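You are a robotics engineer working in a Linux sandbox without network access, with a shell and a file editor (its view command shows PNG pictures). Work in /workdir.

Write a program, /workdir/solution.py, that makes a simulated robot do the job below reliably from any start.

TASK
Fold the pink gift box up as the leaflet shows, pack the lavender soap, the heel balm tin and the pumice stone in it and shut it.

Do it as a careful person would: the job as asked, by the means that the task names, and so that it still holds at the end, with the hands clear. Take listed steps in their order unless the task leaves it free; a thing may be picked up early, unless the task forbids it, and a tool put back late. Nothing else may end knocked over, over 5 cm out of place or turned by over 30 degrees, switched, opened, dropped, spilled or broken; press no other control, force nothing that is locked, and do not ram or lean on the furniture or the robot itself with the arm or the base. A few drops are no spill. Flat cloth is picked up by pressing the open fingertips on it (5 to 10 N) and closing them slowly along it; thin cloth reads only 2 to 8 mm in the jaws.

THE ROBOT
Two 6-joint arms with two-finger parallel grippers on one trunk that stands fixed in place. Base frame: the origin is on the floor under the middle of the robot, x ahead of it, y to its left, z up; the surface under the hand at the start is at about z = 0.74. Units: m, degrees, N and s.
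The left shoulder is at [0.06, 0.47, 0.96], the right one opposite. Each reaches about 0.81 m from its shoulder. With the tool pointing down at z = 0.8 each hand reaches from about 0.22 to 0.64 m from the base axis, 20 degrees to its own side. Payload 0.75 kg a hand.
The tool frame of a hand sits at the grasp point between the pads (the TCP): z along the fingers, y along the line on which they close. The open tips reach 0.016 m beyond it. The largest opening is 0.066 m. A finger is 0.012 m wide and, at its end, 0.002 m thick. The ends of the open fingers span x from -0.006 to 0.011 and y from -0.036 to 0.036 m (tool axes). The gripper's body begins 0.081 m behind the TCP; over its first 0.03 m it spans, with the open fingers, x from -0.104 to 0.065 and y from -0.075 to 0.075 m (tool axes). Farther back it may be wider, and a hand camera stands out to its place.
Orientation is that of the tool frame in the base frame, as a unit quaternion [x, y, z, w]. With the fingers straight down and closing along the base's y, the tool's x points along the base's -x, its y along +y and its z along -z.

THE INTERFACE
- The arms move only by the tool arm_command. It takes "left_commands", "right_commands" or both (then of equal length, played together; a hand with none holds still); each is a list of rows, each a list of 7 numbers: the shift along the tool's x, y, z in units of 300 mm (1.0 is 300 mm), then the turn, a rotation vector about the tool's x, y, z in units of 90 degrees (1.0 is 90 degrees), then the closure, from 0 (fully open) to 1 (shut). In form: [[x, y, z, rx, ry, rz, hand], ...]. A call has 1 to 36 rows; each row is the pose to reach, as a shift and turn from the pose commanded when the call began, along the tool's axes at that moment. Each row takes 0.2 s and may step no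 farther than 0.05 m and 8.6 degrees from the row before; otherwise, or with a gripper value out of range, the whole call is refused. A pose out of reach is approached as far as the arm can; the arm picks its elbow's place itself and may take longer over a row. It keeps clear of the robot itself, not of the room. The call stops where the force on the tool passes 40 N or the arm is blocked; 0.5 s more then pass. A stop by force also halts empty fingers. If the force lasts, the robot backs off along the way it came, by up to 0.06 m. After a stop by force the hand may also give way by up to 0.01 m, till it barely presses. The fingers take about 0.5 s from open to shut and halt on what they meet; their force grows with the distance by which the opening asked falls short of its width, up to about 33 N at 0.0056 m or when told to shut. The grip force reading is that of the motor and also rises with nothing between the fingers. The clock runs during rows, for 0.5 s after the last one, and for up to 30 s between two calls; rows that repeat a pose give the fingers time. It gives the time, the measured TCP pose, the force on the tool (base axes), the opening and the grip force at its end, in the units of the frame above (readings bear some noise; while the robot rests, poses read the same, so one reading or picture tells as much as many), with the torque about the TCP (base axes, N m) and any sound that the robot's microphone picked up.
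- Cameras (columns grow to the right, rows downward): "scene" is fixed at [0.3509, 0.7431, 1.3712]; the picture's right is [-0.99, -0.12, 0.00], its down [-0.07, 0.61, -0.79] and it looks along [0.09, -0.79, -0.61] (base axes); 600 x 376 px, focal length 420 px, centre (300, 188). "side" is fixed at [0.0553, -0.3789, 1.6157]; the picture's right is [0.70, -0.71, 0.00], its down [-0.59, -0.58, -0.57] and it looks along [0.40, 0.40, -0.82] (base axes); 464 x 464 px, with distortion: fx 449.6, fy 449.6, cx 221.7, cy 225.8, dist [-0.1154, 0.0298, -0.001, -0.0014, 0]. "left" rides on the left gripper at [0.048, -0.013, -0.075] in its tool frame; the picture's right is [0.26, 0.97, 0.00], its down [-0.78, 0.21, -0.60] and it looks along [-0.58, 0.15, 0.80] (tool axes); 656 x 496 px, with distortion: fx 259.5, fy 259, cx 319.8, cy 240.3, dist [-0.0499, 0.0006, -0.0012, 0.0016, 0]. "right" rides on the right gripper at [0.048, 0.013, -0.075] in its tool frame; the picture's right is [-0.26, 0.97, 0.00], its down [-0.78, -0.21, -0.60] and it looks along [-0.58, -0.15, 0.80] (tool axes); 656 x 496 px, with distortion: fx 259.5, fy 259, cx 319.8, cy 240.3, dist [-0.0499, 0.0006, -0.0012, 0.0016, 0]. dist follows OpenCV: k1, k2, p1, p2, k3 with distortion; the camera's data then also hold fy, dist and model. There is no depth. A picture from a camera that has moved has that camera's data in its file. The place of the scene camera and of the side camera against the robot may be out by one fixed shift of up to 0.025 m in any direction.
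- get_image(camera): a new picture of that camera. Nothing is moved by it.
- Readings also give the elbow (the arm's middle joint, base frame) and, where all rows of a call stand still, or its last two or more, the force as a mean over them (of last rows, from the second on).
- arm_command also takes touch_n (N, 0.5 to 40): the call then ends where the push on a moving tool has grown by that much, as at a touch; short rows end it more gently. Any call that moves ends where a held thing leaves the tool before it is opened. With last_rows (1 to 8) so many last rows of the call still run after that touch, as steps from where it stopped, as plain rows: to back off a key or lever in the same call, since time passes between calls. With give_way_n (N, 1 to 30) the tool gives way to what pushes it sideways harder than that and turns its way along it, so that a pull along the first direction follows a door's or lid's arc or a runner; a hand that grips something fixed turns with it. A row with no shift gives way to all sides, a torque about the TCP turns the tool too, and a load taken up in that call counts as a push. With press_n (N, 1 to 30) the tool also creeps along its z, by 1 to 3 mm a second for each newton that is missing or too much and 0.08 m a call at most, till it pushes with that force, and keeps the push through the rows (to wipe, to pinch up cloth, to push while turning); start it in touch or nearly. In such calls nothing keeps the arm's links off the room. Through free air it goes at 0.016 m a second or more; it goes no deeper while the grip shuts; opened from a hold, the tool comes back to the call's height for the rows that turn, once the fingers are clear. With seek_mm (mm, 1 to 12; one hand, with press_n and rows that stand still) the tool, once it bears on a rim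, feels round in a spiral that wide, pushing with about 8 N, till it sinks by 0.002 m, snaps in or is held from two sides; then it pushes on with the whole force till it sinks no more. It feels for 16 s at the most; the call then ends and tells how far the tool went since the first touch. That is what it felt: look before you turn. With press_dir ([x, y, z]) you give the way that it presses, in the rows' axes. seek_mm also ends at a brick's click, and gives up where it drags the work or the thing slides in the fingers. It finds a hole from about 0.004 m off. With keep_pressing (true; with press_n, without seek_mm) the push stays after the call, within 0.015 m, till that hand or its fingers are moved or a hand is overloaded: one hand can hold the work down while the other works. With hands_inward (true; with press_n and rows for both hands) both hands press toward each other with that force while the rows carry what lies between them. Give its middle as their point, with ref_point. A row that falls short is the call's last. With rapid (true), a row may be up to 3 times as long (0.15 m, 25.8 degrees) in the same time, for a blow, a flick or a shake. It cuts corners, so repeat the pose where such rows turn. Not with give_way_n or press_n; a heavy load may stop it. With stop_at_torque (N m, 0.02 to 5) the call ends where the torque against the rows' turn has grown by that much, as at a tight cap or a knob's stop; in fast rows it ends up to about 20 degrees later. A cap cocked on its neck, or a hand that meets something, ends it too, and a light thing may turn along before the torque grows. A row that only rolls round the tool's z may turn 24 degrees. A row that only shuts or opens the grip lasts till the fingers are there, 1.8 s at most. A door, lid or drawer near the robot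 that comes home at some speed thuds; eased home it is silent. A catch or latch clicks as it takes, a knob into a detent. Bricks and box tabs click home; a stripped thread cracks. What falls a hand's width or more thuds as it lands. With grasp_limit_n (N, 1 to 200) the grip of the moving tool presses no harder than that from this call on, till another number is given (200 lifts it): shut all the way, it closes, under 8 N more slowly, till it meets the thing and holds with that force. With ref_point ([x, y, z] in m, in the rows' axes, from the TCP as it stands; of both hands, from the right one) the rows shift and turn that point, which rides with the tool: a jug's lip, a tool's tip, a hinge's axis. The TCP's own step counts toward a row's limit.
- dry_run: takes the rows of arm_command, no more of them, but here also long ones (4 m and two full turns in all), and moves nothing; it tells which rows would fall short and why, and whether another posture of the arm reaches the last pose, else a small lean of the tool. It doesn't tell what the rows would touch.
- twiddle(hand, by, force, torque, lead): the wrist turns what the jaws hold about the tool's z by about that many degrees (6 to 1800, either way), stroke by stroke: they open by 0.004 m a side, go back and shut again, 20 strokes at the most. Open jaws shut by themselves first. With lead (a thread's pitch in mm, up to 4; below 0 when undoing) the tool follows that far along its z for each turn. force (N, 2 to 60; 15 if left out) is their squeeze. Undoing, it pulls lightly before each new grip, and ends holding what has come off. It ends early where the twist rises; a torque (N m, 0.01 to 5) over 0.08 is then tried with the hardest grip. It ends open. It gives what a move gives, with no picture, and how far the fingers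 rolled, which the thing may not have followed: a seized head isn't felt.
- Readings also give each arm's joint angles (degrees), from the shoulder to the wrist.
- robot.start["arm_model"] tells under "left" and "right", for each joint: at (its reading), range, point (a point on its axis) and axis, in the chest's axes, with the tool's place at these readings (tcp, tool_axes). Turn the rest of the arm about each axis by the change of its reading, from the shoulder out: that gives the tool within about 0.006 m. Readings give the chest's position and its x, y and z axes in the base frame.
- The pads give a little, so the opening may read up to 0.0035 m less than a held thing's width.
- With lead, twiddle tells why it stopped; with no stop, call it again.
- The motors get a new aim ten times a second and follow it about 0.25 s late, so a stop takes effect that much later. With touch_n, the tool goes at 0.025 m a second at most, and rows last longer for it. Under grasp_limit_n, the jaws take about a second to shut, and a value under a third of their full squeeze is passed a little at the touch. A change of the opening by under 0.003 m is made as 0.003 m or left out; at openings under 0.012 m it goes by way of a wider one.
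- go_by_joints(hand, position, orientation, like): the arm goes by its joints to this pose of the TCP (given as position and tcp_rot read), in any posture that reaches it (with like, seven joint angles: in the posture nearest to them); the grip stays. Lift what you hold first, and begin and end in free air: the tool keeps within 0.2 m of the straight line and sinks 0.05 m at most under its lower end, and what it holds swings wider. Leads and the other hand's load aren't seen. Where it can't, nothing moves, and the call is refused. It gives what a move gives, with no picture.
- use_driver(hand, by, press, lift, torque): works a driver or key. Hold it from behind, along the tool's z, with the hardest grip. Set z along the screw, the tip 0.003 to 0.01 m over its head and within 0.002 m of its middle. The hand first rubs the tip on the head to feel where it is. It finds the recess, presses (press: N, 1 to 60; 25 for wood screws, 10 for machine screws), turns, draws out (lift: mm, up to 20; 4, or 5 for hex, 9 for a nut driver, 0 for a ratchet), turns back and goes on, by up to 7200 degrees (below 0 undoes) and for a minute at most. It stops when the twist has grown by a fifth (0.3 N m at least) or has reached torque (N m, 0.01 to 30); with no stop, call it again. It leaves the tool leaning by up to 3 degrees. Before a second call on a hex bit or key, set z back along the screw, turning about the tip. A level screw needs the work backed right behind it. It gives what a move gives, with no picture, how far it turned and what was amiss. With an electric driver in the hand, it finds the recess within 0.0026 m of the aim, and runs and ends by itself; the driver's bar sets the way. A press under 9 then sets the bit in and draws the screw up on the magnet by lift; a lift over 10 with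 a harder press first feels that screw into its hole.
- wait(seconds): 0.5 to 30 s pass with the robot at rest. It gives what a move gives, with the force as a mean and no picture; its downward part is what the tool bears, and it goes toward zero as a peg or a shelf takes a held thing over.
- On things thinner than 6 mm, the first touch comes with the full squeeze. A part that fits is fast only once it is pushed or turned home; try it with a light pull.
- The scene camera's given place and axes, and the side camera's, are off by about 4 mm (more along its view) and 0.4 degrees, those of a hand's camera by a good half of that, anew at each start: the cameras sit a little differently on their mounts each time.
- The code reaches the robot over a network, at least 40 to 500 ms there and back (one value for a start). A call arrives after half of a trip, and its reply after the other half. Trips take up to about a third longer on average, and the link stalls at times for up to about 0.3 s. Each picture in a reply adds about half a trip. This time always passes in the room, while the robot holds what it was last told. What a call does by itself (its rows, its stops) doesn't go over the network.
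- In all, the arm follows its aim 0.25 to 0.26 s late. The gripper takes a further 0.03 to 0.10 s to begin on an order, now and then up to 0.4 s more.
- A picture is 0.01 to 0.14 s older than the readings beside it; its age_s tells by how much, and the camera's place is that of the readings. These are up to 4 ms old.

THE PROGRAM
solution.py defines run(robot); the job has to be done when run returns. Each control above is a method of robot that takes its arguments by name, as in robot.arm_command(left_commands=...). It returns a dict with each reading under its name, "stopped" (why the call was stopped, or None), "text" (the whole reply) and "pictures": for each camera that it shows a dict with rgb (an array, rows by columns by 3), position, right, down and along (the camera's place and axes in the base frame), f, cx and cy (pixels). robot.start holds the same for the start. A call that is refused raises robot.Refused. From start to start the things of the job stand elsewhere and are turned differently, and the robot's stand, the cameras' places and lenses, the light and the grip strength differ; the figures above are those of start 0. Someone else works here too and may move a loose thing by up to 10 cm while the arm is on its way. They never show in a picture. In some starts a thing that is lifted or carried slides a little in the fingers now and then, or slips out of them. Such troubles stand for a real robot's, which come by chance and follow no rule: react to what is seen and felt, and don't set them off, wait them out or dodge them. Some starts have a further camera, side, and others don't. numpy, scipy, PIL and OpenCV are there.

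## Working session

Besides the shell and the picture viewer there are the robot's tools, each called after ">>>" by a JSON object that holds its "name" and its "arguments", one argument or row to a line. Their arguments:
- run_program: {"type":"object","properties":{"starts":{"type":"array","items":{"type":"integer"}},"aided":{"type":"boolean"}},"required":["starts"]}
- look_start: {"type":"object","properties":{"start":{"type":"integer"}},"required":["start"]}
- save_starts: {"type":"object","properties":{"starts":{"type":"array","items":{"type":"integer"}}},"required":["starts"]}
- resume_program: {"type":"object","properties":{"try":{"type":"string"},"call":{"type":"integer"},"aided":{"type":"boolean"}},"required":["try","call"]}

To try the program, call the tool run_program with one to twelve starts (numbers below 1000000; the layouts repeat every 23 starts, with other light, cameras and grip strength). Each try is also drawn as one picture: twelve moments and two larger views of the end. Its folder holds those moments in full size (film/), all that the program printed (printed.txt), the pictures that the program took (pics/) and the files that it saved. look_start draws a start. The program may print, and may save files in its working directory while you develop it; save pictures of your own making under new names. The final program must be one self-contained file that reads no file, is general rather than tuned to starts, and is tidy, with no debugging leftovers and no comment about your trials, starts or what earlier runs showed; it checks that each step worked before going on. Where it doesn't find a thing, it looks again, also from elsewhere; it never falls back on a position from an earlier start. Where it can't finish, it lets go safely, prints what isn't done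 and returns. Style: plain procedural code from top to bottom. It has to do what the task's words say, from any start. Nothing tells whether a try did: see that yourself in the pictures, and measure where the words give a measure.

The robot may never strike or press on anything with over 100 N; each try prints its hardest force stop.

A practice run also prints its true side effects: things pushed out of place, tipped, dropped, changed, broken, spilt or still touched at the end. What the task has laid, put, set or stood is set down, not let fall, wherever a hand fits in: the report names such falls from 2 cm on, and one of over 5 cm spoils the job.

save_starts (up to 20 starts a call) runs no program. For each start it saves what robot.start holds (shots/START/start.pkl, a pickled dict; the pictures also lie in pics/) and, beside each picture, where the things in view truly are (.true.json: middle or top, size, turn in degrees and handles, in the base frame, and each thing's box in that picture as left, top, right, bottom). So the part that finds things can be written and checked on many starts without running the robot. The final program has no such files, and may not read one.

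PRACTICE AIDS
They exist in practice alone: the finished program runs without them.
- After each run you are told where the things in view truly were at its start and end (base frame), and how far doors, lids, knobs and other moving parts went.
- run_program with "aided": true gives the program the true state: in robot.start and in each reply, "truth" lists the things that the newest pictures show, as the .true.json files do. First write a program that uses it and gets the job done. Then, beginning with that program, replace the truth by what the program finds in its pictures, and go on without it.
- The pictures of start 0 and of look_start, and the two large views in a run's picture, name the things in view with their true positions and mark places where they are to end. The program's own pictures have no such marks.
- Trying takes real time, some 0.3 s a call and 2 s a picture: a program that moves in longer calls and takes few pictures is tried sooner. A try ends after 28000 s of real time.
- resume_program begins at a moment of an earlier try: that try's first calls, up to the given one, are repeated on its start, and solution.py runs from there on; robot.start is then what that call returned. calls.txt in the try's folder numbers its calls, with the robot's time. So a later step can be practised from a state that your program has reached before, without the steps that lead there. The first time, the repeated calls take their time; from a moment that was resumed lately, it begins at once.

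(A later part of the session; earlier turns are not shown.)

```bash
cd /workdir; cat p2_vision.py
```

```text
# ---------------------------------------------------------------- pictures

def picture(camera):
    """A new picture without distortion: its camera's true pose and what its colours show."""
    shot = call('get_image', camera=camera)['pictures'][camera]
    f, centre = shot['f'], np.array([shot['cx'], shot['cy']])
    K = np.array([[f, 0, centre[0]], [0, shot.get('fy', f), centre[1]], [0, 0, 1]])
    rgb = cv2.undistort(np.ascontiguousarray(shot['rgb']), K, np.array(shot.get('dist', [0.0] * 5)), None,
                        np.array([[f, 0, centre[0]], [0, f, centre[1]], [0, 0, 1]]))
    R = Rotation.from_matrix(np.column_stack([shot['right'], shot['down'], shot['along']])).as_matrix()
    t = np.array(shot['position']) * 1000
    if camera in HANDS:
        (p0, R0), (p1, R1) = read_pose(camera), tool(camera)
        R, t = R1 @ R0.T @ R, p1 + R1 @ (R0.T @ (t - p0) + arms[camera]['mount'])
    else:
        R, t = link['scene'][0] @ R, link['scene'][0] @ t + link['scene'][1]
    return dict(camera=camera, R=R, t=t, f=f, centre=centre, **colours(rgb))


def colours(rgb):
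    """Sorts the pixels by colour, with the table as the reference for the camera's colour cast."""
    r, g, b = cv2.split(cv2.GaussianBlur(rgb.astype(np.float32), (0, 0), 0.7) + 8)
    redness, yellowness = np.log(r / g), np.log(g / b)
    table = (redness < -0.18) & (g > 60)
    light = 120.0
    if table.mean() > 0.02:
        redness -= np.clip(np.median(redness[table]) + 0.39, -0.1, 0.15)
        yellowness -= np.clip(np.median(yellowness[table]) - 0.03, -0.1, 0.17)
        light = np.median(g[table])
    pink = (redness > 0.13) & (redness > yellowness * 2 + 0.15) & (yellowness > -0.2 - redness / 8) & (r > 70)
    green = (redness < -0.15) & (yellowness > 0.25)
    teal = (redness < -0.17) & ~green
    purple = (yellowness < -0.18) & ~pink & (b > 70)
    return dict(pink=pink, teal=teal, green=green, purple=purple, glare=(r > 250) & ~teal, dark=g < 0.55 * light,
                contrast=g * (np.exp(redness) - 1), evidence=pink.astype(np.float32) - teal)


def project(pic, points):
    q = (points - pic['t']) @ pic['R']
    return pic['f'] * q[..., :2] / np.maximum(q[..., 2:], 10) + pic['centre']


def pick_pixels(layer, uv):
    return cv2.remap(layer.astype(np.float32), uv.astype(np.float32), None, cv2.INTER_LINEAR)


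def from_above(pic, layer, cell, height):
    """A layer of a picture laid out on a level plane: rows along x from 0, columns along y from -600."""
    x, y = np.mgrid[0:900:cell, -600:650:cell]
    points = np.dstack([x, y, np.full(x.shape, height)])
    return pick_pixels(layer, project(pic, points)) * ((points - pic['t']) @ pic['R'][:, 2] > 10)


# ---------------------------------------------------------------- seeing the box
# A shape is the box's x, y, z, roll, pitch and yaw, followed by the angles of HINGES.

def present_shape():
    x, y, yaw = box['pose']
    return np.array([x, y, TABLE, 0, 0, yaw] + [box['angles'][name] for name in HINGES], float)


def shape_frame(shape):
    return rotation(np.radians([shape[3], shape[4], 0])) @ turn(Z, shape[5]), shape[:3]


def outline(shape):
    """The outline samples of a shape in the base frame, and their panels' orientations."""
    Rb, tb = shape_frame(shape)
    poses = panel_poses(dict(zip(HINGES, shape[6:]))).values()
    R = np.array([Rb @ R for R, _ in poses])[SAMPLE_PANEL]
    t = np.array([Rb @ t + tb for _, t in poses])[SAMPLE_PANEL]
    return np.einsum('nij,nj->ni', R, SAMPLE_PLACE) + t, R


def silhouette(size, uv):
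    mask = np.zeros(size, np.uint8)
    for k in range(len(PANELS)):
        cv2.fillPoly(mask, [np.int32(np.round(uv[SAMPLE_PANEL == k] * 8))], 1, shift=3)
    return mask


def match_edges(pic, points, R, width):
    """Pairs the samples on the silhouette with the pink-to-teal edges within width pixels of them."""
    uv = project(pic, points)
    along = project(pic, points + np.einsum('nij,nj->ni', R, SAMPLE_ALONG)) - uv
    normal = along[:, ::-1] * [1, -1] / (np.linalg.norm(along, axis=1)[:, None] + 1e-9)
    across = uv[:, None] + np.array([-3.0, 3.0])[:, None] * normal[:, None]
    without_slits = cv2.morphologyEx(silhouette(pic['pink'].shape, uv), cv2.MORPH_CLOSE, np.ones((7, 7), np.uint8))
    inside = pick_pixels(without_slits, across)
    sense = np.round(inside[:, 0] - inside[:, 1])
    normal = normal * sense[:, None]
    seen = (uv > 4).all(1) & (uv < np.array(pic['pink'].shape[::-1]) - 5).all(1)
    index = np.flatnonzero(SAMPLE_USABLE & (sense != 0) & seen & ((points - pic['t']) @ pic['R'][:, 2] > 40))
    if not len(index):
        return index, uv[index], normal[index], 0, 0
    uv, normal = uv[index], normal[index]
    half_thickness = np.abs(((project(pic, points[index] + R[index, :, 2]) - uv) * normal).sum(1))
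    steps = np.arange(-width - 3, width + 3.1, 0.5)
    line = uv[:, None] + (steps + half_thickness[:, None])[..., None] * normal[:, None]
    contrast, card, table = (pick_pixels(layer, line) for layer in
                             (pic['contrast'], pic['pink'] | pic['glare'], pic['teal']))
    drop = contrast[:, 3:-7] - contrast[:, 7:-3]
    merit = drop * (card[:, :-10] > 0.5) * (table[:, 10:] > 0.5) * np.exp(-(steps[5:-5] / width) ** 2 / 2)
    best = np.clip(merit.argmax(1), 1, merit.shape[1] - 2)
    before, peak, after = (drop[np.arange(len(best)), best + k] for k in (-1, 0, 1))
    off = steps[5:-5][best] + np.clip(0.25 * (before - after) / np.minimum(before - 2 * peak + after, -1e-3), -0.5, 0.5)
    found = merit.max(1) > 8
    fits = found & (np.abs(off) < 2)
    clear = ((card + table)[:, [len(steps) // 2 - 6, len(steps) // 2 + 6]] > 0.5).all(1)
    return index[found], (uv + off[:, None] * normal)[found], normal[found], fits.sum(), (fits | clear).sum()


def refine(pics, shape, spread, widths=(10, 6, 4, 3, 3), play=0.7):
    """Fits a shape to the edges in pictures. Each number may move by about its spread, and each
    picture by play pixels. Also gives how many edge samples fit, and their share of those in view."""
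    free = np.flatnonzero(spread)
    prior, shape = shape, shape.copy()
    firmness = np.r_[1 / spread[free], np.full(2 * len(pics), 1 / play)]
    for width in widths:
        points, R = outline(shape)
        nudged = [outline(shape + 0.01 * np.eye(len(shape))[k])[0] for k in free]
        A, b, fitting, visible = [], [], 0, 0
        for n, pic in enumerate(pics):
            index, target, normal, fits, clear = match_edges(pic, points, R, width)
            uv = project(pic, points[index])
            shifts = np.zeros((len(index), 2 * len(pics)))
            shifts[:, 2 * n:2 * n + 2] = normal
            slopes = [((project(pic, other[index]) - uv) * normal).sum(1) * 100 for other in nudged]
            A.append(np.column_stack(slopes + [shifts]))
            b.append(((target - uv) * normal).sum(1))
            fitting, visible = fitting + fits, visible + clear
        A, b = np.vstack(A), np.concatenate(b)
        pull = np.r_[(prior - shape)[free], np.zeros(2 * len(pics))] * firmness ** 2
        step = np.zeros(len(firmness))
        for scale in (width, width / 2, width / 4):
            weight = 0.5 / (1 + ((A @ step - b) / scale) ** 2)
            step = np.linalg.solve(A.T @ (A * weight[:, None]) + np.diag(firmness ** 2), A.T @ (b * weight) + pull)
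        shape[free] += step[:len(free)]
    return shape, fitting, fitting / max(visible, 1)


def search(pics, shape, reach, turns):
    """Slides and turns a shape over the table to where it covers most pink and least table."""
    cell, half = 4, 90
    maps = [from_above(pic, pic['evidence'], cell, TABLE) for pic in pics]
    x, y = np.mgrid[0:900:cell, -600:650:cell]
    too_far = np.hypot(x - shape[0], y - shape[1]) > reach
    best, most = shape, -np.inf
    for change in turns:
        trial = shape.copy()
        trial[5] = (shape[5] + change + 180) % 360 - 180
        points, total = outline(trial)[0], 0
        for pic, evidence in zip(pics, maps):
            rays = points - pic['t']
            shadow = pic['t'] + rays * ((TABLE - pic['t'][2]) / np.minimum(rays[:, 2], -20))[:, None]
            stencil = silhouette((2 * half + 1,) * 2, (shadow - shape[:3])[:, 1::-1] / cell + half)
            total = total + cv2.filter2D(evidence, -1, np.float32(stencil), borderType=cv2.BORDER_CONSTANT)
        total[too_far] = -np.inf
        k = total.argmax()
        if total.flat[k] > most:
            trial[:2] = x.flat[k], y.flat[k]
            best, most = trial, total.flat[k]
    return best


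def scan(pics, shape, hinge):
    """Swings one hinge to where the shape covers most pink and least table."""
    k, best, most = 6 + HINGES.index(hinge), shape, -np.inf
    for angle in np.r_[shape[k], np.arange(-40 if 'ear' in hinge else 0, 116, 4.0)]:
        trial = shape.copy()
        trial[k] = angle
        points = outline(trial)[0]
        total = sum(pic['evidence'][silhouette(pic['pink'].shape, project(pic, points)) > 0].sum() for pic in pics)
        total -= 5 * abs(angle - shape[k])
        if total > most:
            best, most = trial, total
    return best


def look(*hands, bent=()):
    """Measures the box anew with the scene camera and these hands; bent names the hinges worked on."""
    pics = [picture(camera) for camera in ('scene', *hands)]
    last = present_shape()
    rigid = np.r_[8, 8, 0, 0, 0, 4, np.zeros(len(HINGES))]
    supple = rigid + np.r_[np.zeros(6), [10 if name in bent else 1.5 * (abs(box['angles'][name]) > 4) for name in HINGES]]
    fits = []
    for reach in (0, 200):
        shape = search(pics, last, reach, np.arange(-45, 46, 5)) if reach else last
        shape = refine(pics, shape, rigid, (12, 8, 5))[0]
        for hinge in bent:
            shape = scan(pics, shape, hinge)
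        fits.append(refine(pics, shape, supple))
        if fits[-1][1] > 40 and fits[-1][2] > 0.85:
            break
    shape, count, share = max(fits, key=lambda fit: fit[1])
    if count < 40 or share < 0.65:
        raise Trouble('the box is not seen clearly')
    box.update(pose=shape[[0, 1, 5]], angles=dict(zip(HINGES, shape[6:])))


def look_before_touching(*hands):
    before = box['pose']
    look(*hands)
    if np.abs(box['pose'] - before).max() > 12:
        raise Trouble('the box has been moved')


def survey(bent=()):
    """Measures the box from the lookouts, and from other places if it isn't seen well there."""
    park(*HANDS)
    for shift in (None, np.array([-50, 0, 40]), np.array([60, 40, -20])):
        try:
            if shift is not None:
                swing(left=lookout('left', shift), right=lookout('right', shift * [1, -1, 1]))
            return look(*HANDS, bent=bent if shift is None else (*bent, *HINGES))
        except Trouble as trouble:
            print(f'Looking again: {trouble}')
    raise Stuck('the box cannot be made out')


# ---------------------------------------------------------------- calibration

def see_flat(pic, tilt):
    """The pose that the flat blank seems to have in one picture, or None."""
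    shape = search([pic], present_shape(), 130, np.arange(-12, 13, 3))
    spread = np.r_[30, 30, 25, tilt, tilt, 5, np.zeros(len(HINGES))]
    shape, count, share = refine([pic], shape, spread, (20, 14, 8, 5, 3, 3, 3), play=0.01)
    return shape_frame(shape) if count > 50 and share > 0.85 else None


def solve_calibration(views):
    """Fits the blank's pose and each arm's joint offsets and camera mount to the tool poses seen."""
    start = np.r_[box['pose'], np.zeros(18)]
    spread = np.r_[30, 30, 5, np.tile(np.r_[np.radians([0.8, 0.8, 0.8, 2.5, 2, 2.5]), 2, 2, 2], 2)]

    def misfit(v):
        errors = [(v - start) / spread]
        for hand, q, p_seen, R_seen in views:
            own = v[3:12] if hand == 'left' else v[12:]
            p, R, _ = forward(hand, q + own[:6])
            Rb = turn(Z, v[2])
            errors += [p + R @ own[6:] - Rb @ p_seen - [v[0], v[1], TABLE], 200 * rotation_vector(R @ (Rb @ R_seen).T)]
        return np.concatenate(errors)

    result = least_squares(misfit, start, x_scale=spread)
    box['pose'] = result.x[:3]
    for hand, own in zip(HANDS, (result.x[3:12], result.x[12:])):
        arm = arms[hand]
        arm.update(aim=arm['aim'] + own[:6] - arm['offset'], offset=own[:6], mount=own[6:])
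    return np.abs(result.fun[len(start):]).max()


def calibrate():
    """Finds the flat blank and uses it as a target to calibrate both arms and the scene camera."""
    box.update(pose=np.array([400.0, 0.0, 0.0]), angles=dict.fromkeys(HINGES, 0.0))
    park(*HANDS)
    pics = [picture(camera) for camera in ('scene', *HANDS)]
    box['pose'] = search(pics, present_shape(), 400, np.arange(-180, 180, 5))[[0, 1, 5]]
    views = []
    for hand, s in (('left', 1), ('right', -1)):
        over = np.array([min(box['pose'][0], 440), np.clip(box['pose'][1], -60, 60), TABLE])
        for target in (waypoint(over + [-20, s * 70, 150], lean(20, s * 124, 180 - s * 31)),
                       waypoint(over + [-30, s * 40, 100], lean(22, s * 104, s * 90)),
                       waypoint(over + [-10, s * 110, 110], lean(15, s * 110, -s * 110)),
                       waypoint(over + [-50, s * 80, 120], lean(23, s * 135, 180)), lookout(hand)):
            swing(**{hand: target})
            seen = see_flat(picture(hand), 4)
            if seen:
                (Rb, tb), (p, R) = seen, tool(hand)
                views.append((hand, joints(hand), Rb.T @ (p + R @ arms[hand]['mount'] - tb), Rb.T @ R))
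                worst = solve_calibration(views)
        if sum(view[0] == hand for view in views) < 3:
            raise Trouble(f'the {hand} camera sees too little of the blank')
    if worst > 5:
        raise Trouble('the views of the blank disagree')
    link['scene'] = (np.eye(3), ZERO)
    seen = see_flat(picture('scene'), 0.5)
    if not seen:
        raise Trouble('the scene camera sees too little of the blank')
    Rb, tb = box_frame()
    link['scene'] = (Rb @ seen[0].T, tb - Rb @ seen[0].T @ seen[1])


# ---------------------------------------------------------------- seeing the gifts

def find_gifts(pic):
    """name: (x, y, heading of the long side) of each gift that lies in full view in a picture."""
    cell = 2
    other = ~(pic['teal'] | pic['pink'] | pic['dark']) | pic['green'] | pic['purple']
    other, green, purple, ground = (from_above(pic, layer, cell, TABLE + 13) > 0.5 for layer in
                                    (other, pic['green'], pic['purple'], pic['teal'] | pic['pink']))
    disc = cv2.getStructuringElement(cv2.MORPH_ELLIPSE, (5, 5))
    blobs = cv2.morphologyEx(cv2.morphologyEx(np.uint8(other), cv2.MORPH_OPEN, disc), cv2.MORPH_CLOSE, disc)
    gifts = {}
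    for contour in cv2.findContours(blobs, cv2.RETR_EXTERNAL, cv2.CHAIN_APPROX_NONE)[0]:
        if not 1100 < cv2.contourArea(contour) * cell ** 2 < 7000:
            continue
        blob = cv2.fillConvexPoly(np.zeros_like(blobs), cv2.convexHull(contour), 1)
        ring = cv2.dilate(blob, disc, iterations=3) > cv2.dilate(blob, disc)
        places = np.argwhere(blob) * cell + [0, -600]
        variance, axes = np.linalg.eigh(np.cov(places.T))
        name = ('heel balm tin' if green[blob > 0].mean() > 0.3 else
                'lavender soap' if purple[blob > 0].mean() > 0.2 else 'pumice stone')
        clear = ground[ring].mean()
        if variance[0] > 50 and clear > gifts.get(name, (0.55,))[0]:
            gifts[name] = (clear, np.r_[places.mean(0), np.degrees(np.arctan2(axes[1, 1], axes[0, 1]))])
    return {name: pose for name, (_, pose) in gifts.items()}
```

```bash
cd /workdir; cat p3_ops.py
```

```text
# ---------------------------------------------------------------- holding and moving the box

def angle(name):
    return box['angles'][name]


def other(hand):
    return 'right' if hand == 'left' else 'left'


def pin(hand, x, y, R, force=12, z=3):
    """Presses the card down with shut fingertips."""
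    spot, tip = np.array([x, y, z]), low_corner(R)
    swing(**{hand: at(spot + 115 * Z, R, tip, grip=OPEN)})
    look_before_touching(hand)
    go(hand, at(spot + 70 * Z, R, tip, grip=0, rows=4), at(spot + 10 * Z, R, tip, step=15))
    settle(hand, 2, 1)
    go(hand, at(spot, R, tip, step=4), waypoint(push=-force * Z, rows=2))


def pinch(hand, point, R, gap=36, check=False):
    """Takes an upright wall between the fingertips."""
    swing(**{hand: at(point + 75 * Z, R, grip=gap)})
    if check:
        look_before_touching(hand)
    go(hand, at(point + 32 * Z, R), at(point, R, step=10))
    settle(hand, 2, 1)
    go(hand, waypoint(grip=0, rows=5), waypoint(rows=2))
    if not 0.8 < opening(hand) < 5:
        raise Trouble('the fingers missed the card')


def unpinch(hand):
    go(hand, waypoint(grip=30, push=ZERO, rows=4), waypoint(by=30 * Z, step=10), waypoint(by=45 * Z))


def side_grip(tilt):
    """Tool over a side wall, leaning along it toward the front."""
    return frame(sin(tilt) * Y - cos(tilt) * Z, -X)


def poses_toward(goal):
    count = int(max(2, np.linalg.norm(goal[:2] - box['pose'][:2]) / 12, abs(goal[2] - box['pose'][2]) / 2.5))
    return np.linspace(box['pose'], goal, count + 1)[1:]


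def drag(goal):
    """Slides the blank under two fingertips, one on the lid and one on the front wall."""
    x, _, yaw = box['pose']
    spots, leans = {}, {}
    for hand, y, tilt, toward in (('left', 160, 14, 120), ('right', -100, 22, -120)):
        spots[hand] = np.array([np.clip((390 - x + y * sin(yaw)) / cos(yaw), -50, 50), y, 3])
        leans[hand] = lean(tilt, toward - yaw, 180 - yaw)

    def on_spot(hand, height, **more):
        return at(spots[hand] + height * Z, leans[hand], low_corner(leans[hand]), **more)

    swing(**{hand: on_spot(hand, 115, grip=OPEN) for hand in HANDS})
    look_before_touching(*HANDS)
    move({hand: [on_spot(hand, 70, grip=0, rows=4), on_spot(hand, 10, step=15), on_spot(hand, 0, step=4),
                 waypoint(push=-6 * Z, rows=2)] for hand in HANDS})
    last = {hand: at(spots[hand], np.eye(3), ZERO)['p'] for hand in HANDS}
    ways = {hand: [] for hand in HANDS}
    for box['pose'] in poses_toward(goal):
        for hand in HANDS:
            place = at(spots[hand], np.eye(3), ZERO)['p']
            by, last[hand] = place - last[hand], place
            ways[hand].append(waypoint(by=by, push=-6 * Z + 2.4 * by / (np.linalg.norm(by) + 0.1), step=40))
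    move({hand: ways[hand] + [waypoint(push=-6 * Z, rows=2)] for hand in HANDS})
    lift(*HANDS)


def slide(goal):
    """Slides the box by its near side."""
    point, R = np.array([-91.5, -10, 32]), side_grip(25)
    pinch('right', point, R, check=True)
    way = []
    for box['pose'] in poses_toward(goal):
        way.append(at(point + Z, R))
    go('right', *way)
    settle('right')
    unpinch('right')


def bring(goal):
    """Puts the box where both hands can work on it."""
    for attempt in range(5):
        if (np.abs(box['pose'] - goal) < np.array([8, 12, 3.5]) * (1 + attempt / 4)).all():
            return
        (slide if angle('near side') > 65 else drag)(goal)
        survey()
    raise Trouble('the box does not stay where it is put')


# ---------------------------------------------------------------- folding

def rest_angle(bent_to):
    """The angle to which a crease springs back."""
    return 0.55 * (bent_to - 11)


def tip_blank(top=52):
    """Starts the far side's crease: pins that side and lifts the blank's near edge with one fingertip."""
    hand, u, length, thrust = 'right', -X, 231, 8
    hinge, R = np.array([91.5, -30, 1.5]), astride(-X, 8, 18, 1)
    tip, down = low_corner(R, OPEN / 2), -sin(13) * u - cos(13) * Z
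    pin('left', 103, 40, lean(17, 90, 90), 14)
    look(hand)
    outside = hinge + (length + 4) * u
    swing(right=at(outside + 100 * Z, R, tip, grip=OPEN))
    go(hand, at(outside + 40 * Z, R, tip), at(outside + 6 * Z, R, tip, step=10))
    settle(hand)
    go(hand, at(outside - 2 * Z, R, tip, push=-Z, step=3))
    # Unload the joints' friction upward, then push against the edge by the shoulder's swivel alone.
    relax(hand)
    J = forward(hand, arms[hand]['aim'])[2]
    arms[hand]['lag'] = 0.5 * FRICTION * np.tanh(np.linalg.solve(J, np.r_[Z, ZERO]) * 2000)
    swivel = J[:3, 0] / np.linalg.norm(J[:3, 0])
    go(hand, waypoint(), waypoint(push=4 * swivel * np.sign(swivel[0]), rows=3))
    arms[hand]['aim'] = joints(hand) + arms[hand]['offset']
    start = fingertip(hand, tip)

    def arc(a, force):
        e, n = raised(u, a)
        point = start + ((start - hinge) @ u) * (e - u) + np.interp(a, [12, 40], [0, 12]) * down
        return at(point, R, tip, push=-force * e + min(1, a / 10) * n, step=16)

    go(hand, arc(0, thrust), waypoint(), *[arc(a, np.interp(a, [20, 45], [thrust, 3])) for a in (1, 2.5, *np.linspace(5, top, 14))],
       waypoint(rows=8), *[arc(a, 0) for a in np.linspace(top, 15, 9)])
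    lift('left')
    go(hand, *[arc(a, 0) for a in (11, 7, 3)], at(outside + 10 * u + 10 * Z, R, tip, push=ZERO, step=8), waypoint(by=90 * Z))
    box['angles']['far side'] = rest_angle(top)


def rock(name, holder, spot, point, R, top, goal, give=None):
    """Starts a crease: one hand pins the flap, the other takes a side wall and tips the box over the crease.
    give holds the angles by which creases between the flap and the floor bend along."""
    hand, rest = other(holder), rest_angle(top)

    def tipped(a, give=None):
        Rp, tp = panel_poses({name: a, **{k: v * min(1, a / 14) for k, v in (give or {}).items()}})[name]
        return at(Rp.T @ (point - tp), Rp.T @ R, step=20)

    pin(holder, *spot, 14)
    look(hand)
    pinch(hand, point, R)
    go(hand, *[tipped(a, give) for a in np.linspace(0, top, 11)[1:]], waypoint(rows=8),
       *[tipped(a) for a in np.linspace(top - 5, rest, 5)])
    box['angles'][name] = rest
    lift(holder, by=110)
    box['pose'] = goal
    go(hand, *[tipped(a) for a in np.linspace(0.7 * rest, 0, 5)])
    unpinch(hand)


def overfold(name, hand, spot, along, length, tilt, sideways, sense, target):
    """Gets a fingertip under a started flap and bends it so far over that it springs back to target."""
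    _, hinge, u, _ = PANELS[name]
    hinge, R = hinge + along * np.abs(np.cross(Z, u)), astride(u, tilt, sideways, sense)
    down, first = -sin(tilt + 5) * u - cos(tilt + 5) * Z, max(12, angle(name) - 5)
    top = min(170, link['bent_to'].get(name, 14) + (target - (angle(name) if name in link['bent_to'] else 0)) / 0.64)

    def arc(a, inward=0.0, press=0.0, step=8):
        e, n = raised(u, a)
        grip = np.interp(a, [60, 110], [OPEN, 22])
        reach = (length - 11) * e if a > 85 - tilt else length * e + min(12, 0.75 * length * sin(a)) * down
        return at(hinge + reach - 1.5 * n, R, low_corner(R, sense * grip / 2), grip=grip,
                  push=press * n - inward * e, step=step)

    def reached():
        d = fingertip(hand, low_corner(R, sense * opening(hand) / 2)) - hinge
        return (np.degrees(np.arctan2(d[2], d @ u) + 1.5 / np.hypot(d[2], d @ u)) + 90) % 360 - 90

    pin(other(hand), *spot)
    look(hand)
    beside = dict(arc(first), by=box_frame()[0] @ (10 * u))
    swing(**{hand: dict(beside, p=beside['p'] + beside['by'] + 95 * Z)})
    go(hand, dict(beside, by=beside['by'] + 20 * Z, step=25), beside)
    settle(hand, 1.5, 2)
    middle = max(first, 70)
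    go(hand, *[arc(a, np.interp(a, [35, 70], [5, 0]), np.interp(a, [first, first + 20], [0, 3]), 5)
               for a in np.linspace(first, middle, 8)],
       *[arc(a, press=3) for a in np.linspace(middle + 10, top, 8)])
    extra = 0
    for _ in range(3):
        if top - reached() > 2:
            extra += min(top - reached(), 8)
            go(hand, arc(top + extra, press=3))
    call('wait', seconds=6)
    link['bent_to'][name], box['angles'][name] = reached(), target
    go(hand, *[arc(a, step=10) for a in np.linspace(top - 10, 75, 6)],
       at(hinge + 0.35 * length * u + 90 * Z, R, low_corner(R, sense * OPEN / 2), grip=OPEN))
    lift(other(hand), by=110)


def fold_ear(hand, name, top=148):
    """Pinches an ear of an upright side and turns it inward about its crease."""
    sx, sy = np.sign(PANELS[name][1][:2])

    def grip_at(a, z=33, **more):
        d = np.array([-sx * sin(a), sy * cos(a), 0])
        return at(np.array([sx * 91.5, sy * 73.3, z]) + 36 * d, frame(-Z, np.cross(-Z, sx * d)), **more)

    first = angle(name)
    swing(**{hand: grip_at(first, 110, grip=48)})
    go(hand, grip_at(first, 62), grip_at(first, step=10))
    settle(hand, 2, 1)
    go(hand, waypoint(grip=0, rows=5), waypoint(rows=2))
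    if not 0.8 < opening(hand) < 5:
        raise Trouble(f'the fingers missed the {name}')
    for a0, a1 in ((first, 80), (80, top)):
        go(hand, *[grip_at(a) for a in np.linspace(a0, a1, 15)[1:]])
        box['angles'][name] = rest_angle(a1)
    call('wait', seconds=4)
    if opening(hand) < 0.8:
        raise Trouble(f'the {name} slipped')
    go(hand, *[grip_at(a) for a in np.linspace(top, 86, 11)[1:]], waypoint(grip=30, rows=4),
       grip_at(86, 62, step=10), grip_at(86, 110))
    box['angles'][name] = 86
    link['ears'].add(name)


def fold_ears(hand, end):
    s = 1 if hand == 'left' else -1
    pin(other(hand), 0, -s * 135, lean(22, -s * 100, s * 100), 8)
    look(hand)
    for side in ('far', 'near'):
        if f'{side} {end} ear' not in link['ears']:
            fold_ear(hand, f'{side} {end} ear')
    lift(other(hand))


def on_inner_wall(wall, roll, r):
    """A point of the inner wall's outer face, r from its crease, and that wall's direction and normal."""
    e, n = raised(-Y, wall + roll)
    top = np.array([0, -76.5, 1.5]) + 48.2 * raised(-Y, wall)[0] + 6.7 * raised(-Y, wall + min(0.85 * roll, 90))[0]
    return top + r * e - 1.5 * n, e, n


def raise_front():
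    """Gets a fingertip under the started front wall and pushes it up against the ears."""
    hand, R = 'right', astride(-Y, 24, 6, -1)
    tip = low_corner(R, -OPEN / 2)

    def under(wall, roll, inward, press, depth):
        point, e, n = on_inner_wall(wall, roll, 46)
        return at(point + depth * R[:, 2], R, tip, push=press * n - inward * e, step=6)

    def behind(wall, roll, press, grip):
        point, _, n = on_inner_wall(wall, roll, 33)
        return at(point, R, low_corner(R, -grip / 2), grip=grip, push=press * n, step=8)

    pin('left', 0, 25, lean(32, 95, -95))
    look(hand, bent=['front wall', 'wall top'])
    first = np.clip(angle('front wall') - 8, 5, 25)
    beside = on_inner_wall(first, 0, 46)[0] + 9 * R[:, 2] - 14 * Y
    swing(right=at(beside + 90 * Z, R, tip, grip=OPEN))
    go(hand, at(beside + 20 * Z, R, tip), at(beside, R, tip, step=8))
    settle(hand, 1.5, 2)
    go(hand, under(first, 0, 2, 0, 9), under(first + 8, 10, 3, 1, 11), under(35, 15, 2, 2, 13), under(45, 15, 0, 2.5, 14),
       behind(60, 15, 2.5, 66), behind(75, 15, 2.5, 60), behind(88, 15, 3, 45), behind(90, 25, 4, 35), behind(90, 45, 4, 30))
    call('wait', seconds=2)
    go(hand, behind(90, 25, 2, 35), behind(80, 15, 0, 45), behind(60, 10, 0, 66), behind(45, 5, 0, 66),
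       at(np.array([0, -175, 75]), R, tip), waypoint(by=55 * Z))
    box['angles'].update({'front wall': 50, 'wall top': 18, 'inner wall': 2})
    lift('left')


def lock_front():
    """Rolls the inner wall over the ears between both fingers and works its tabs into their slots."""
    hand = 'right'

    def behind(wall, roll, press, grip=0, tilt=30, **more):
        point, _, n = on_inner_wall(wall, roll, 33)
        return at(point, astride(-Y, tilt, 6, -1), np.array([5.5, grip / 2 + 2, 16]), grip=grip, push=press * n, **more)

    def between(roll, z, press):
        point = on_inner_wall(90, roll, 35)[0]
        dy, dz = point[1:] - [-78, z]
        grip = np.hypot(dy, dz)
        return at(point, astride(-Y, np.degrees(np.arctan2(dz, dy)), 6, -1), np.array([5.5, grip / 2, 16]),
                  grip=grip, push=-press * Z, step=4, rows=2)

    def squeeze(tilt, y, press):
        return at(np.array([0, y, 15]), astride(-Y, tilt, 6, -1), grip=0, push=-press * Z, rows=3)

    pin('left', 0, 58, lean(36, 95, -95))
    look(hand, bent=['front wall', 'wall top'])
    rolled = np.clip(angle('wall top') + angle('inner wall') - 15, 5, 65)
    swing(right=at(np.array([0, -175, 130]), astride(-Y, 30, 6, -1), grip=0))
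    go(hand, waypoint(by=-65 * Z), *[behind(wall, max(roll, rolled), press, step=8) for wall, roll, press in
                                     ((40, 5, 0), (60, 10, 1.5), (75, 15, 2), (88, 25, 3))])
    go(hand, behind(90, max(50, rolled), 3, 0, 22, step=5), behind(90, 68, 3, 0, 10, step=5),
       behind(90, 68, 3, 58, 10, rows=6), behind(90, 70, 3, 58, 28, step=5))
    clicks = link['clicks']
    box['angles'].update({'front wall': 52, 'wall top': 55, 'inner wall': 22})
    go(hand, between(75, 40, 3), between(90, 32, 3), between(105, 25, 4), between(120, 21, 4), between(135, 19, 3),
       between(150, 20, 2), slips=2)
    for tilt, y, press in ((-5, -67, 0), (2, -68, 0), (8, -70, 0), (3, -72, 5), (-2, -73, 12), (-7, -73, 16),
                           (0, -73, 20), (5, -73, 20), (-5, -73, 20)):
        go(hand, squeeze(tilt, y, press), slips=1)
        if link['clicks'] >= clicks + 2:
            break
    link['locked'] = link['clicks'] > clicks or opening(hand) < 11
    go(hand, squeeze(0, -73, 5), waypoint(grip=40, push=ZERO, rows=4), waypoint(by=100 * Z), slips=1)
    if link['locked']:
        box['angles'].update(dict.fromkeys(['front wall', 'wall top', 'inner wall'], 90))
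        R = astride(-Y, 5, 0, -1)
        go(hand, at(np.array([0, -72.5, 65]), R, grip=0, step=15), at(np.array([0, -72.5, 51]), R, step=4),
           waypoint(push=-14 * Z, rows=4), waypoint(push=ZERO), waypoint(by=70 * Z))
    lift('left')


# ---------------------------------------------------------------- packing
# For each gift: its spot in the box, its width, and its length.

GIFTS = {'heel balm tin': (-46, -18, 50, 50), 'pumice stone': (42, -19, 41, 62), 'lavender soap': (0, 35, 46, 72)}


def locate(name):
    """Looks for a gift from the scene camera and from several places over the table."""
    found = find_gifts(picture('scene')).get(name)
    for place in ((400, -250), (500, -250), (330, -300), (420, -400), (370, -60)):
        if found is not None:
            return found
        swing(right=waypoint(np.array([*place, TABLE + 220]), lean(8, -150, 180), grip=OPEN))
        found = find_gifts(picture('right')).get(name)
    if found is None:
        raise Trouble(f'the {name} is not in sight')
    return found


def grasp_of(name, place):
    """Orientation and fingertip point for taking a gift across its width."""
    x, y, long_side = place
    closing = heading(90 if name == 'heel balm tin' else (long_side + 125) % 180 - 35)
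    point = np.array([x, y, TABLE + 8])
    toward = np.degrees(np.arctan2(*(shoulder('right') - point)[1::-1]))
    for tilt in range(0, 41, 2):
        R = turn(heading(toward + 90), tilt) @ frame(-Z, closing)
        if all(posture('right', point + z * Z - R @ TIP + 20 * heading(toward + 180), R) is not None for z in (0, 90)):
            return point + 20 * abs(R[2, 1]) * Z, R
    raise Trouble(f'the {name} is out of reach')


def pack(name):
    hand, (x, y, width, _) = 'right', GIFTS[name]
    place = locate(name)
    for attempt in range(5):
        point, R = grasp_of(name, place)
        swing(right=waypoint(point + 90 * Z - R @ TIP, R, grip=OPEN))
        go(hand, waypoint(by=-40 * Z))
        settle(hand, 2, 1)
        seen = find_gifts(picture(hand)).get(name)
        steady = seen is not None and np.linalg.norm(seen[:2] - place[:2]) < 12
        if seen is None:
            go(hand, waypoint(by=60 * Z))
            park(hand)
        place = locate(name) if seen is None else seen
        if steady:
            break
    else:
        raise Trouble(f'the {name} is not where it was seen')
    point, R = grasp_of(name, place)
    go(hand, waypoint(point + 30 * Z - R @ TIP, R, step=12))
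    settle(hand, 1.5, 2)
    go(hand, waypoint(by=-30 * Z, step=8))
    settle(hand, 2, 1)
    go(hand, waypoint(grip=0, rows=5), waypoint(rows=2))
    held = opening(hand)
    if abs(held - width + 1) > 5:
        go(hand, waypoint(grip=OPEN, rows=4), waypoint(by=90 * Z, step=15))
        raise Trouble(f'the {name} is not between the fingers')
    pitch = np.degrees(np.arctan2(R[2, 0], -R[2, 2]))
    level, spot = frame(-Z, Y) @ turn(Y, -pitch), np.array([x, y, 3 + point[2] - TABLE])
    try:
        go(hand, waypoint(by=25 * Z, step=10), waypoint(by=45 * Z, step=15))
        swing(right=at(spot + 72 * Z, level))
        look_before_touching('left')
        go(hand, at(spot + 52 * Z, level))
        settle(hand)
        go(hand, at(spot + 10 * Z, level, step=8), at(spot - Z, level, push=-Z, step=4))
    except Trouble:
        if opening(hand) > held - 5:
            swing(right=waypoint(point + 70 * Z - R @ TIP, R))
            go(hand, waypoint(by=-70 * Z, step=8), waypoint(grip=OPEN, rows=4))
        raise
    go(hand, at(spot, level, grip=width + 7, push=ZERO, rows=4), waypoint(by=50 * Z, step=10),
       at(np.array([x, y, 110]), level, grip=OPEN))
    seen = find_gifts(picture(hand)).get(name)
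    if seen is not None and (np.abs(in_box(np.r_[seen[:2], TABLE])[:2]) < [75, 60]).all():
        link['packed'].add(name)


# ---------------------------------------------------------------- shutting

def on_lid(wall, lid, r):
    """A point of the lid's outer face, r from its crease, and the lid's direction and normal."""
    e, n = raised(Y, wall + lid)
    return np.array([0, 76.5, 1.5]) + 48 * raised(Y, wall)[0] + r * e - 1.5 * n, e, n


def shut():
    """The left hand swings the lid over while the right one first steadies the box and then tucks the flap in."""
    ajar, tucking = max(angle('lid'), 0), lean(52, -90, 90)

    def lid(wall, a, r=115, tilt=40, press=2.5, draw=1.0, **more):
        point, e, n = on_lid(wall, a, r)
        return at(point, lean(tilt, 90, 90), np.array([10, 0, 16]), push=press * n + draw * e, **more)

    def flap(a, bend, r=26, press=0, gap=0):
        edge, _, n = on_lid(90, a, 143)
        e, inward = raised(Y, 90 + a + bend)
        return at(edge + 1.5 * n + r * e - (1.5 + gap) * inward, tucking, np.array([10, 0, 16]),
                  push=press * inward, step=8, rows=2)

    pinch('right', np.array([-91.5, -10, 42]), side_grip(50), check=True)
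    go('right', waypoint(push=-8 * Z, rows=2))
    look('left', bent=['back wall', 'lid'])
    start = angle('back wall') + ajar
    sweep = [lid(min(90, total - max(a, ajar)), max(a, ajar), r, tilt, press, step=12)
             for total, a, r, tilt, press in ((20, 0, 108, 60, 1), (37, 2, 108, 60, 1.5), (54, 4, 108, 60, 1.5),
                                              (68, 6, 109, 56, 1.5), (83, 8, 110, 52, 2), (98, 10, 111, 48, 2),
                                              (110, 20, 113, 44, 2.5), (122, 32, 115, 40, 2.5))
             if total > min(start - 15, 121)]
    behind = dict(sweep[0], p=sweep[0]['p'] + box_frame()[0] @ (68 * Y - 25 * Z * (start < 35)), push=ZERO, grip=0)
    swing(left=dict(behind, by=ZERO, p=behind['p'] + 80 * Z))
    go('left', dict(behind, step=20), waypoint(by=box_frame()[0] @ (-60 * Y), step=10), *sweep)
    back = -aimed('right')[1][:, 2]
    go('right', waypoint(grip=24, push=ZERO, rows=4), waypoint(by=50 * back, step=12), waypoint(by=60 * back))
    box['angles'].update({'back wall': 50, 'lid': 35})
    swing(right=at(np.array([0, -190, 150]), tucking, grip=0))
    go('left', lid(90, max(45, ajar), draw=0, step=8), lid(90, 62, draw=0.5, step=8))
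    go('right', dict(flap(64, 70, gap=25), step=15))
    settle('right', 2)
    move({'left': [lid(90, 64, draw=2, rows=2)], 'right': [flap(64, 70), flap(64, 90, press=2), flap(64, 106, press=3)]})
    move({'left': [lid(90, a, draw=2, step=8, rows=2) for a in (70, 74, 78)],
          'right': [flap(70, 106, press=3), flap(74, 105, 22, 3), flap(78, 103, 14, 3)]})
    back = -aimed('right')[1][:, 2]
    move({'left': [lid(90, 79, press=4, draw=0.5, rows=2)],
          'right': [waypoint(by=30 * back, push=ZERO, step=8), waypoint(by=50 * back)]})
    go('left', lid(90, 84, press=6, draw=0.5, step=8), lid(90, 90, press=6, draw=0.5, step=8), waypoint(push=-14 * Z, rows=4))
    call('wait', seconds=10)
    box['angles'].update({'back wall': 88, 'lid': 90, 'flap': 90})
    lift('left')


# ---------------------------------------------------------------- the job

def achieve(what, place, hinges, done, action, *arguments):
    """Does one step at its place on the table, looks at the result and tries again if need be."""
    for _ in range(4):
        try:
            bring(np.array(place, float))
            action(*arguments)
        except Trouble as trouble:
            print(f'{what}: {trouble}')
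            back_off()
        survey(hinges)
        if done():
            return
    raise Stuck(what)


def start_crease(name, place, holder, spot, point, tilt, top, goal, give=None):
    achieve(f'starting the crease of the {name}', place, [name], lambda: angle(name) > 7,
            rock, name, holder, spot, np.array(point), side_grip(tilt), top, np.array(goal, float), give)


def stand_up(name, place, hand, spot, approach, target, least):
    ears = [ear for ear in HINGES if PANELS[ear][0] == name]
    box['angles'].update(dict.fromkeys(ears, -12))
    achieve(f'folding the {name}', place, [name, *ears], lambda: angle(name) > least,
            overfold, name, hand, spot, *approach, target)


def get_ready():
    for hand in HANDS:
        jump(hand, lookout(hand))
    for _ in range(3):
        try:
            return calibrate()
        except Trouble as trouble:
            print(f'Looking again: {trouble}')
    raise Stuck('finding the flat box')


def fold_sides():
    achieve('starting the crease of the far side', (405, 40, 0), ['far side'], lambda: angle('far side') > 7, tip_blank)
    stand_up('far side', (405, 40, 0), 'left', (-35, -15, lean(22, -113, 99), 10), (22, 48, 8, 28, -1), 87, 80)
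    start_crease('near side', (402, 36, 0), 'left', (-102, 58, lean(18, 76, 40)), (91.5, -40, 28), 25, 46, (404, 10, 0))
    stand_up('near side', (406, 10, 0), 'right', (40, 14, lean(22, 85, -130), 10), (-20, 48, 8, 24, 1), 87, 80)


def fold_all_ears():
    for hand, end, place in (('left', 'back', (402, 10, 0)), ('right', 'front', (382, 0, 0))):
        ears = {f'far {end} ear', f'near {end} ear'}
        achieve(f'folding the {end} ears in', place, sorted(ears), lambda: ears <= link['ears'], fold_ears, hand, end)


def fold_front():
    start_crease('front wall', (384, 4, 0), 'right', (0, -88, lean(26, -65, 166)), (-91.5, 18, 30), -35, 46, (388, 26, 0))
    hinges = ['front wall', 'wall top', 'inner wall']
    achieve('raising the front wall', (388, 26, 0), hinges, lambda: angle('front wall') > 35, raise_front)
    achieve('locking the inner wall', (388, 26, 0), hinges, lambda: link['locked'] and angle('front wall') > 82, lock_front)


def fold_lid():
    give = {'lid': 3, 'back wall': 1}
    start_crease('far wing', (405, -58, 0), 'left', (98, 200, lean(15, 90, -90)), (-91.5, 40, 28), 30, 42, (407, -58, 0), give)
    start_crease('near wing', (405, -58, 0), 'left', (-98, 200, lean(15, 110, -90)), (91.5, 20, 28), 22, 42, (390, -68, 0), give)
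    start_crease('flap', (390, -68, 0), 'left', (0, 278, lean(15, 90, -90)), (-91.5, -25, 30), 50, 38, (405, -68, 0),
                 {'lid': 8, 'back wall': 5})
    spot = (18, 152, lean(33, -118, 180), 12)
    stand_up('near wing', (405, -68, 0), 'left', spot, (35, 40, 12, -6, -1), 93, 87)
    stand_up('far wing', (405, -68, 0), 'left', spot, (32, 40, 10, 22, -1), 92, 87)
    stand_up('flap', (405, -68, 0), 'left', (-3, 187, lean(35, -119, 198), 14), (35, 40.3, 24, -3, 1), 68, 55)
    start_crease('back wall', (405, -68, 0), 'left', (0, 90, lean(22, 90, -90)), (-91.5, -30, 30), 50, 55, (380, -40, 0))


def pack_gifts():
    for name in GIFTS:
        achieve(f'packing the {name}', (380, -40, 0), [], lambda: name in link['packed'], pack, name)


def shut_lid():
    achieve('shutting the lid', (380, -40, 0), ['back wall', 'lid'], lambda: angle('back wall') + angle('lid') > 170, shut)


def run(robot):
    connect(robot)
    link.update(bent_to={}, ears=set(), locked=False, packed=set())
    steps = [(get_ready, 'finding the box'), (fold_sides, 'folding the sides'), (fold_all_ears, 'folding the ears'),
             (fold_front, 'folding the front wall'), (fold_lid, 'folding the lid'), (pack_gifts, 'packing the gifts'),
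             (shut_lid, 'shutting the box')]
    for k, (step, _) in enumerate(steps):
        try:
            step()
        except (Trouble, Stuck) as reason:
            back_off()
            print(f'Stopped at: {reason}. Not done: ' + ', '.join(name for _, name in steps[k:]))
            return
    print('The box is folded, packed and shut.')
```

```bash
cd /workdir; cat hook.py; cat mk; cat L
```

```text
# ================================================================ development hook
import pickle, time, sys, traceback
np.set_printoptions(linewidth=200, suppress=True, precision=1)
_D = dict(T={}, n=0, step=0, pics=0, looks=[], t0=time.time())
_f = open('log.txt', 'w')
def _log(*a): print(*a, file=_f, flush=True)
def _tn(n): return {'flap': 'lid flap'}.get(n, n.replace('near', 'left').replace('far', 'right').replace('wing', 'lid wing'))
def _sn(n): return ''.join(w[0] for w in n.split()) if ' ' in n else n
def _tpose():
    T = _D['T']
    if 'pink gift box' not in T: return None
    b = T['pink gift box']; return np.array([b['centre'][0] * 1000, b['centre'][1] * 1000, b['yaw']])
def _tang(*names): return ' '.join(f"{_sn(n)}={_D['T'][_tn(n)]['now']:.0f}" for n in names if _tn(n) in _D['T'])
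def _caller(): return '/'.join([f.name for f in traceback.extract_stack() if not f.name.startswith(('_', '<')) and f.name not in ('go', 'move', 'call', 'run', 'achieve', 'start_crease', 'stand_up', 'look', 'look_before_touching')][-2:])
_call0, _look0, _achieve0, _picture0, _refine0, _solve0, _gifts0, _move0 = call, look, achieve, picture, refine, solve_calibration, find_gifts, move
def _call(name, **k):
    _D['n'] += 1; rep = _call0(name, **k)
    for t in rep.get('truth', []) or []: _D['T'][t['name'].replace('pink gift box ', '')] = t
    if rep.get('stopped'): _log('   STOP', _D['n'], _caller(), rep['stopped'][:110])
    for l in rep['text'].split('\n'):
        if 'heard' in l or 'short' in l: _log('   TXT', _D['n'], _caller(), l[:150])
    if name == 'wait' and _D.get('hinges'): _log('   held', _tang(*_D['hinges']))
    return rep
def _move(ways, slips=0):
    _move0(ways, slips); c = _caller()
    for h in ways:
        e = tool(h)[0] - aimed(h)[0]; F = np.array(link['readings'][h + '_ft_force'])
        _D.setdefault('hist', []).append((h, arms[h]['aim'] - arms[h]['offset'], arms[h]['command'], joints(h), F, arms[h]['push'], arms[h]['lag']))
        if any(v in c for v in VERBOSE): _log('     .', _D['n'], c, h[0], 'tip', fingertip(h), 'err', e, 'F', F, f'w={opening(h):.1f}', _tang(*_D.get('hinges', [])), _tpose())
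def _picture(camera):
    pic = _picture0(camera); _D['pics'] += 1; _D.setdefault('recent', []).append((_D['pics'], camera, pic['R'], pic['t'])); return pic
def _refine(*a, **k):
    r = _refine0(*a, **k); _D['fit'] = r[1:]; return r
def _look(*hands, bent=()):
    _D['recent'] = []; before = present_shape(); ok = False
    try: _look0(*hands, bent=bent); ok = True
    finally:
        tp, T = _tpose(), _D['T']; truth = {n: T[_tn(n)]['now'] for n in HINGES if _tn(n) in T}
        _D['looks'].append(dict(pics=_D['recent'], before=before, bent=list(bent), after=present_shape(), pose=tp, angles=truth, where=_caller(), ok=ok))
        e = 0 * box['pose'] if tp is None else box['pose'] - tp
        odd = ' '.join(f'{_sn(n)}={angle(n):.0f}' + (f'({truth[n]:.0f})' if n in truth else '') for n in HINGES if n in bent or abs(angle(n) - truth.get(n, angle(n))) > 6)
        if len(hands) == 2 or not ok or np.abs(e).max() > 2.2 or _D['fit'][1] < 0.85:
            _log(f"  {len(_D['looks']) - 1} {_caller().split('/')[-1]}{'' if ok else ' FAILED'}", box['pose'], 'err', e, f"{_D['fit'][0]}/{_D['fit'][1]:.2f}", odd)
def _solve(views):
    w = _solve0(views); _D['views'] = views
    _D['cal'] = f"calib {len(views)} worst {w:.1f} err {None if _tpose() is None else box['pose'] - _tpose()} " + ' '.join(f"{np.degrees(arms[h]['offset'])}{arms[h]['mount']}" for h in HANDS); return w
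def _gifts(pic):
    g = _gifts0(pic); T = _D['T']
    _log('   gifts', _D['pics'], pic['camera'], *[f"{n[:4]} {p - np.r_[np.array(T[n]['centre'][:2]) * 1000, p[2] - (p[2] - T[n]['yaw'] + 90) % 180 + 90] if n in T else p}" for n, p in g.items()]); return g
def _dump():
    pickle.dump(dict(looks=_D['looks'], hist=_D.get('hist'), views=_D.get('views'), arms=arms), open('looks.pkl', 'wb'))
class _End(BaseException): pass
def _achieve(what, place, hinges, *a):
    _D['step'] += 1
    if RESUME and _D['step'] < RESUME[1]: return
    if RESUME and _D['step'] == RESUME[1]:
        s = pickle.load(open(f'/workdir/runs/{RESUME[0]}/s{RESUME[1]}.pkl', 'rb')); arms.update(s['arms']); box.update(s['box']); link.update(s['link']); _D.update(n=s['n'], T=s['T'])
    if _D['step'] > LAST: raise _End
    if 'cal' in _D: _log(_D.pop('cal'))
    pickle.dump(dict(arms=arms, box=box, link={k: v for k, v in link.items() if k != 'robot'}, n=_D['n'], T=_D['T']), open(f"s{_D['step']}.pkl", 'wb')); _dump()
    _log(f"S{_D['step']} call {_D['n']} t={link['readings']['time_s']:.0f} real={time.time() - _D['t0']:.0f} {what}"); _D['hinges'] = hinges
    _achieve0(what, place, hinges, *a)
call, look, achieve, picture, refine, solve_calibration, find_gifts, move = _call, _look, _achieve, _picture, _refine, _solve, _gifts, _move
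_print0, _run0 = print, run
def print(*a, **k):
    _print0(*a, **k)
    if 'file' not in k: _print0('!!', *a, file=_f, flush=True)
def run(robot):
    global get_ready
    if RESUME: get_ready = lambda: box.update(angles={})
    for t in robot.start.get('truth', []) or []: _D['T'][t['name'].replace('pink gift box ', '')] = t
    _log('clock', time.strftime('%H:%M:%S'))
    try: _run0(robot)
    except _End: pass
    except Exception: _log(traceback.format_exc())
    _dump(); _log(f"END t={link['readings']['time_s']:.0f} real={time.time() - _D['t0']:.0f}", _tang(*HINGES), *[f"{n[:4]} {in_box(np.array(_D['T'][n]['centre']) * 1000)}" for n in GIFTS if n in _D['T'] and 'pose' in box])
#!/bin/bash
# ./mk [LAST] [RESUME] [VERBOSE]
cd /workdir; cat p1_base.py p2_vision.py p3_ops.py > main.py; python3 -m py_compile main.py
(cat main.py; echo; echo "LAST, RESUME, VERBOSE = ${1:-99}, ${2:-None}, ${3:-[]}"; cat hook.py) > solution.py; python3 -m py_compile solution.py
#!/bin/bash
# ./L pattern [width]
for d in $(ls -d /workdir/runs/${1}*); do echo "=== $(basename $d)"; sed 's/  */ /g; s/\[ /[/g; s/ \]/]/g; s/array//g; s/\.\([] ]\)/\1/g; s/; the commanded pose.*//' $d/log.txt | cut -c1-${2:-200}; done
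```

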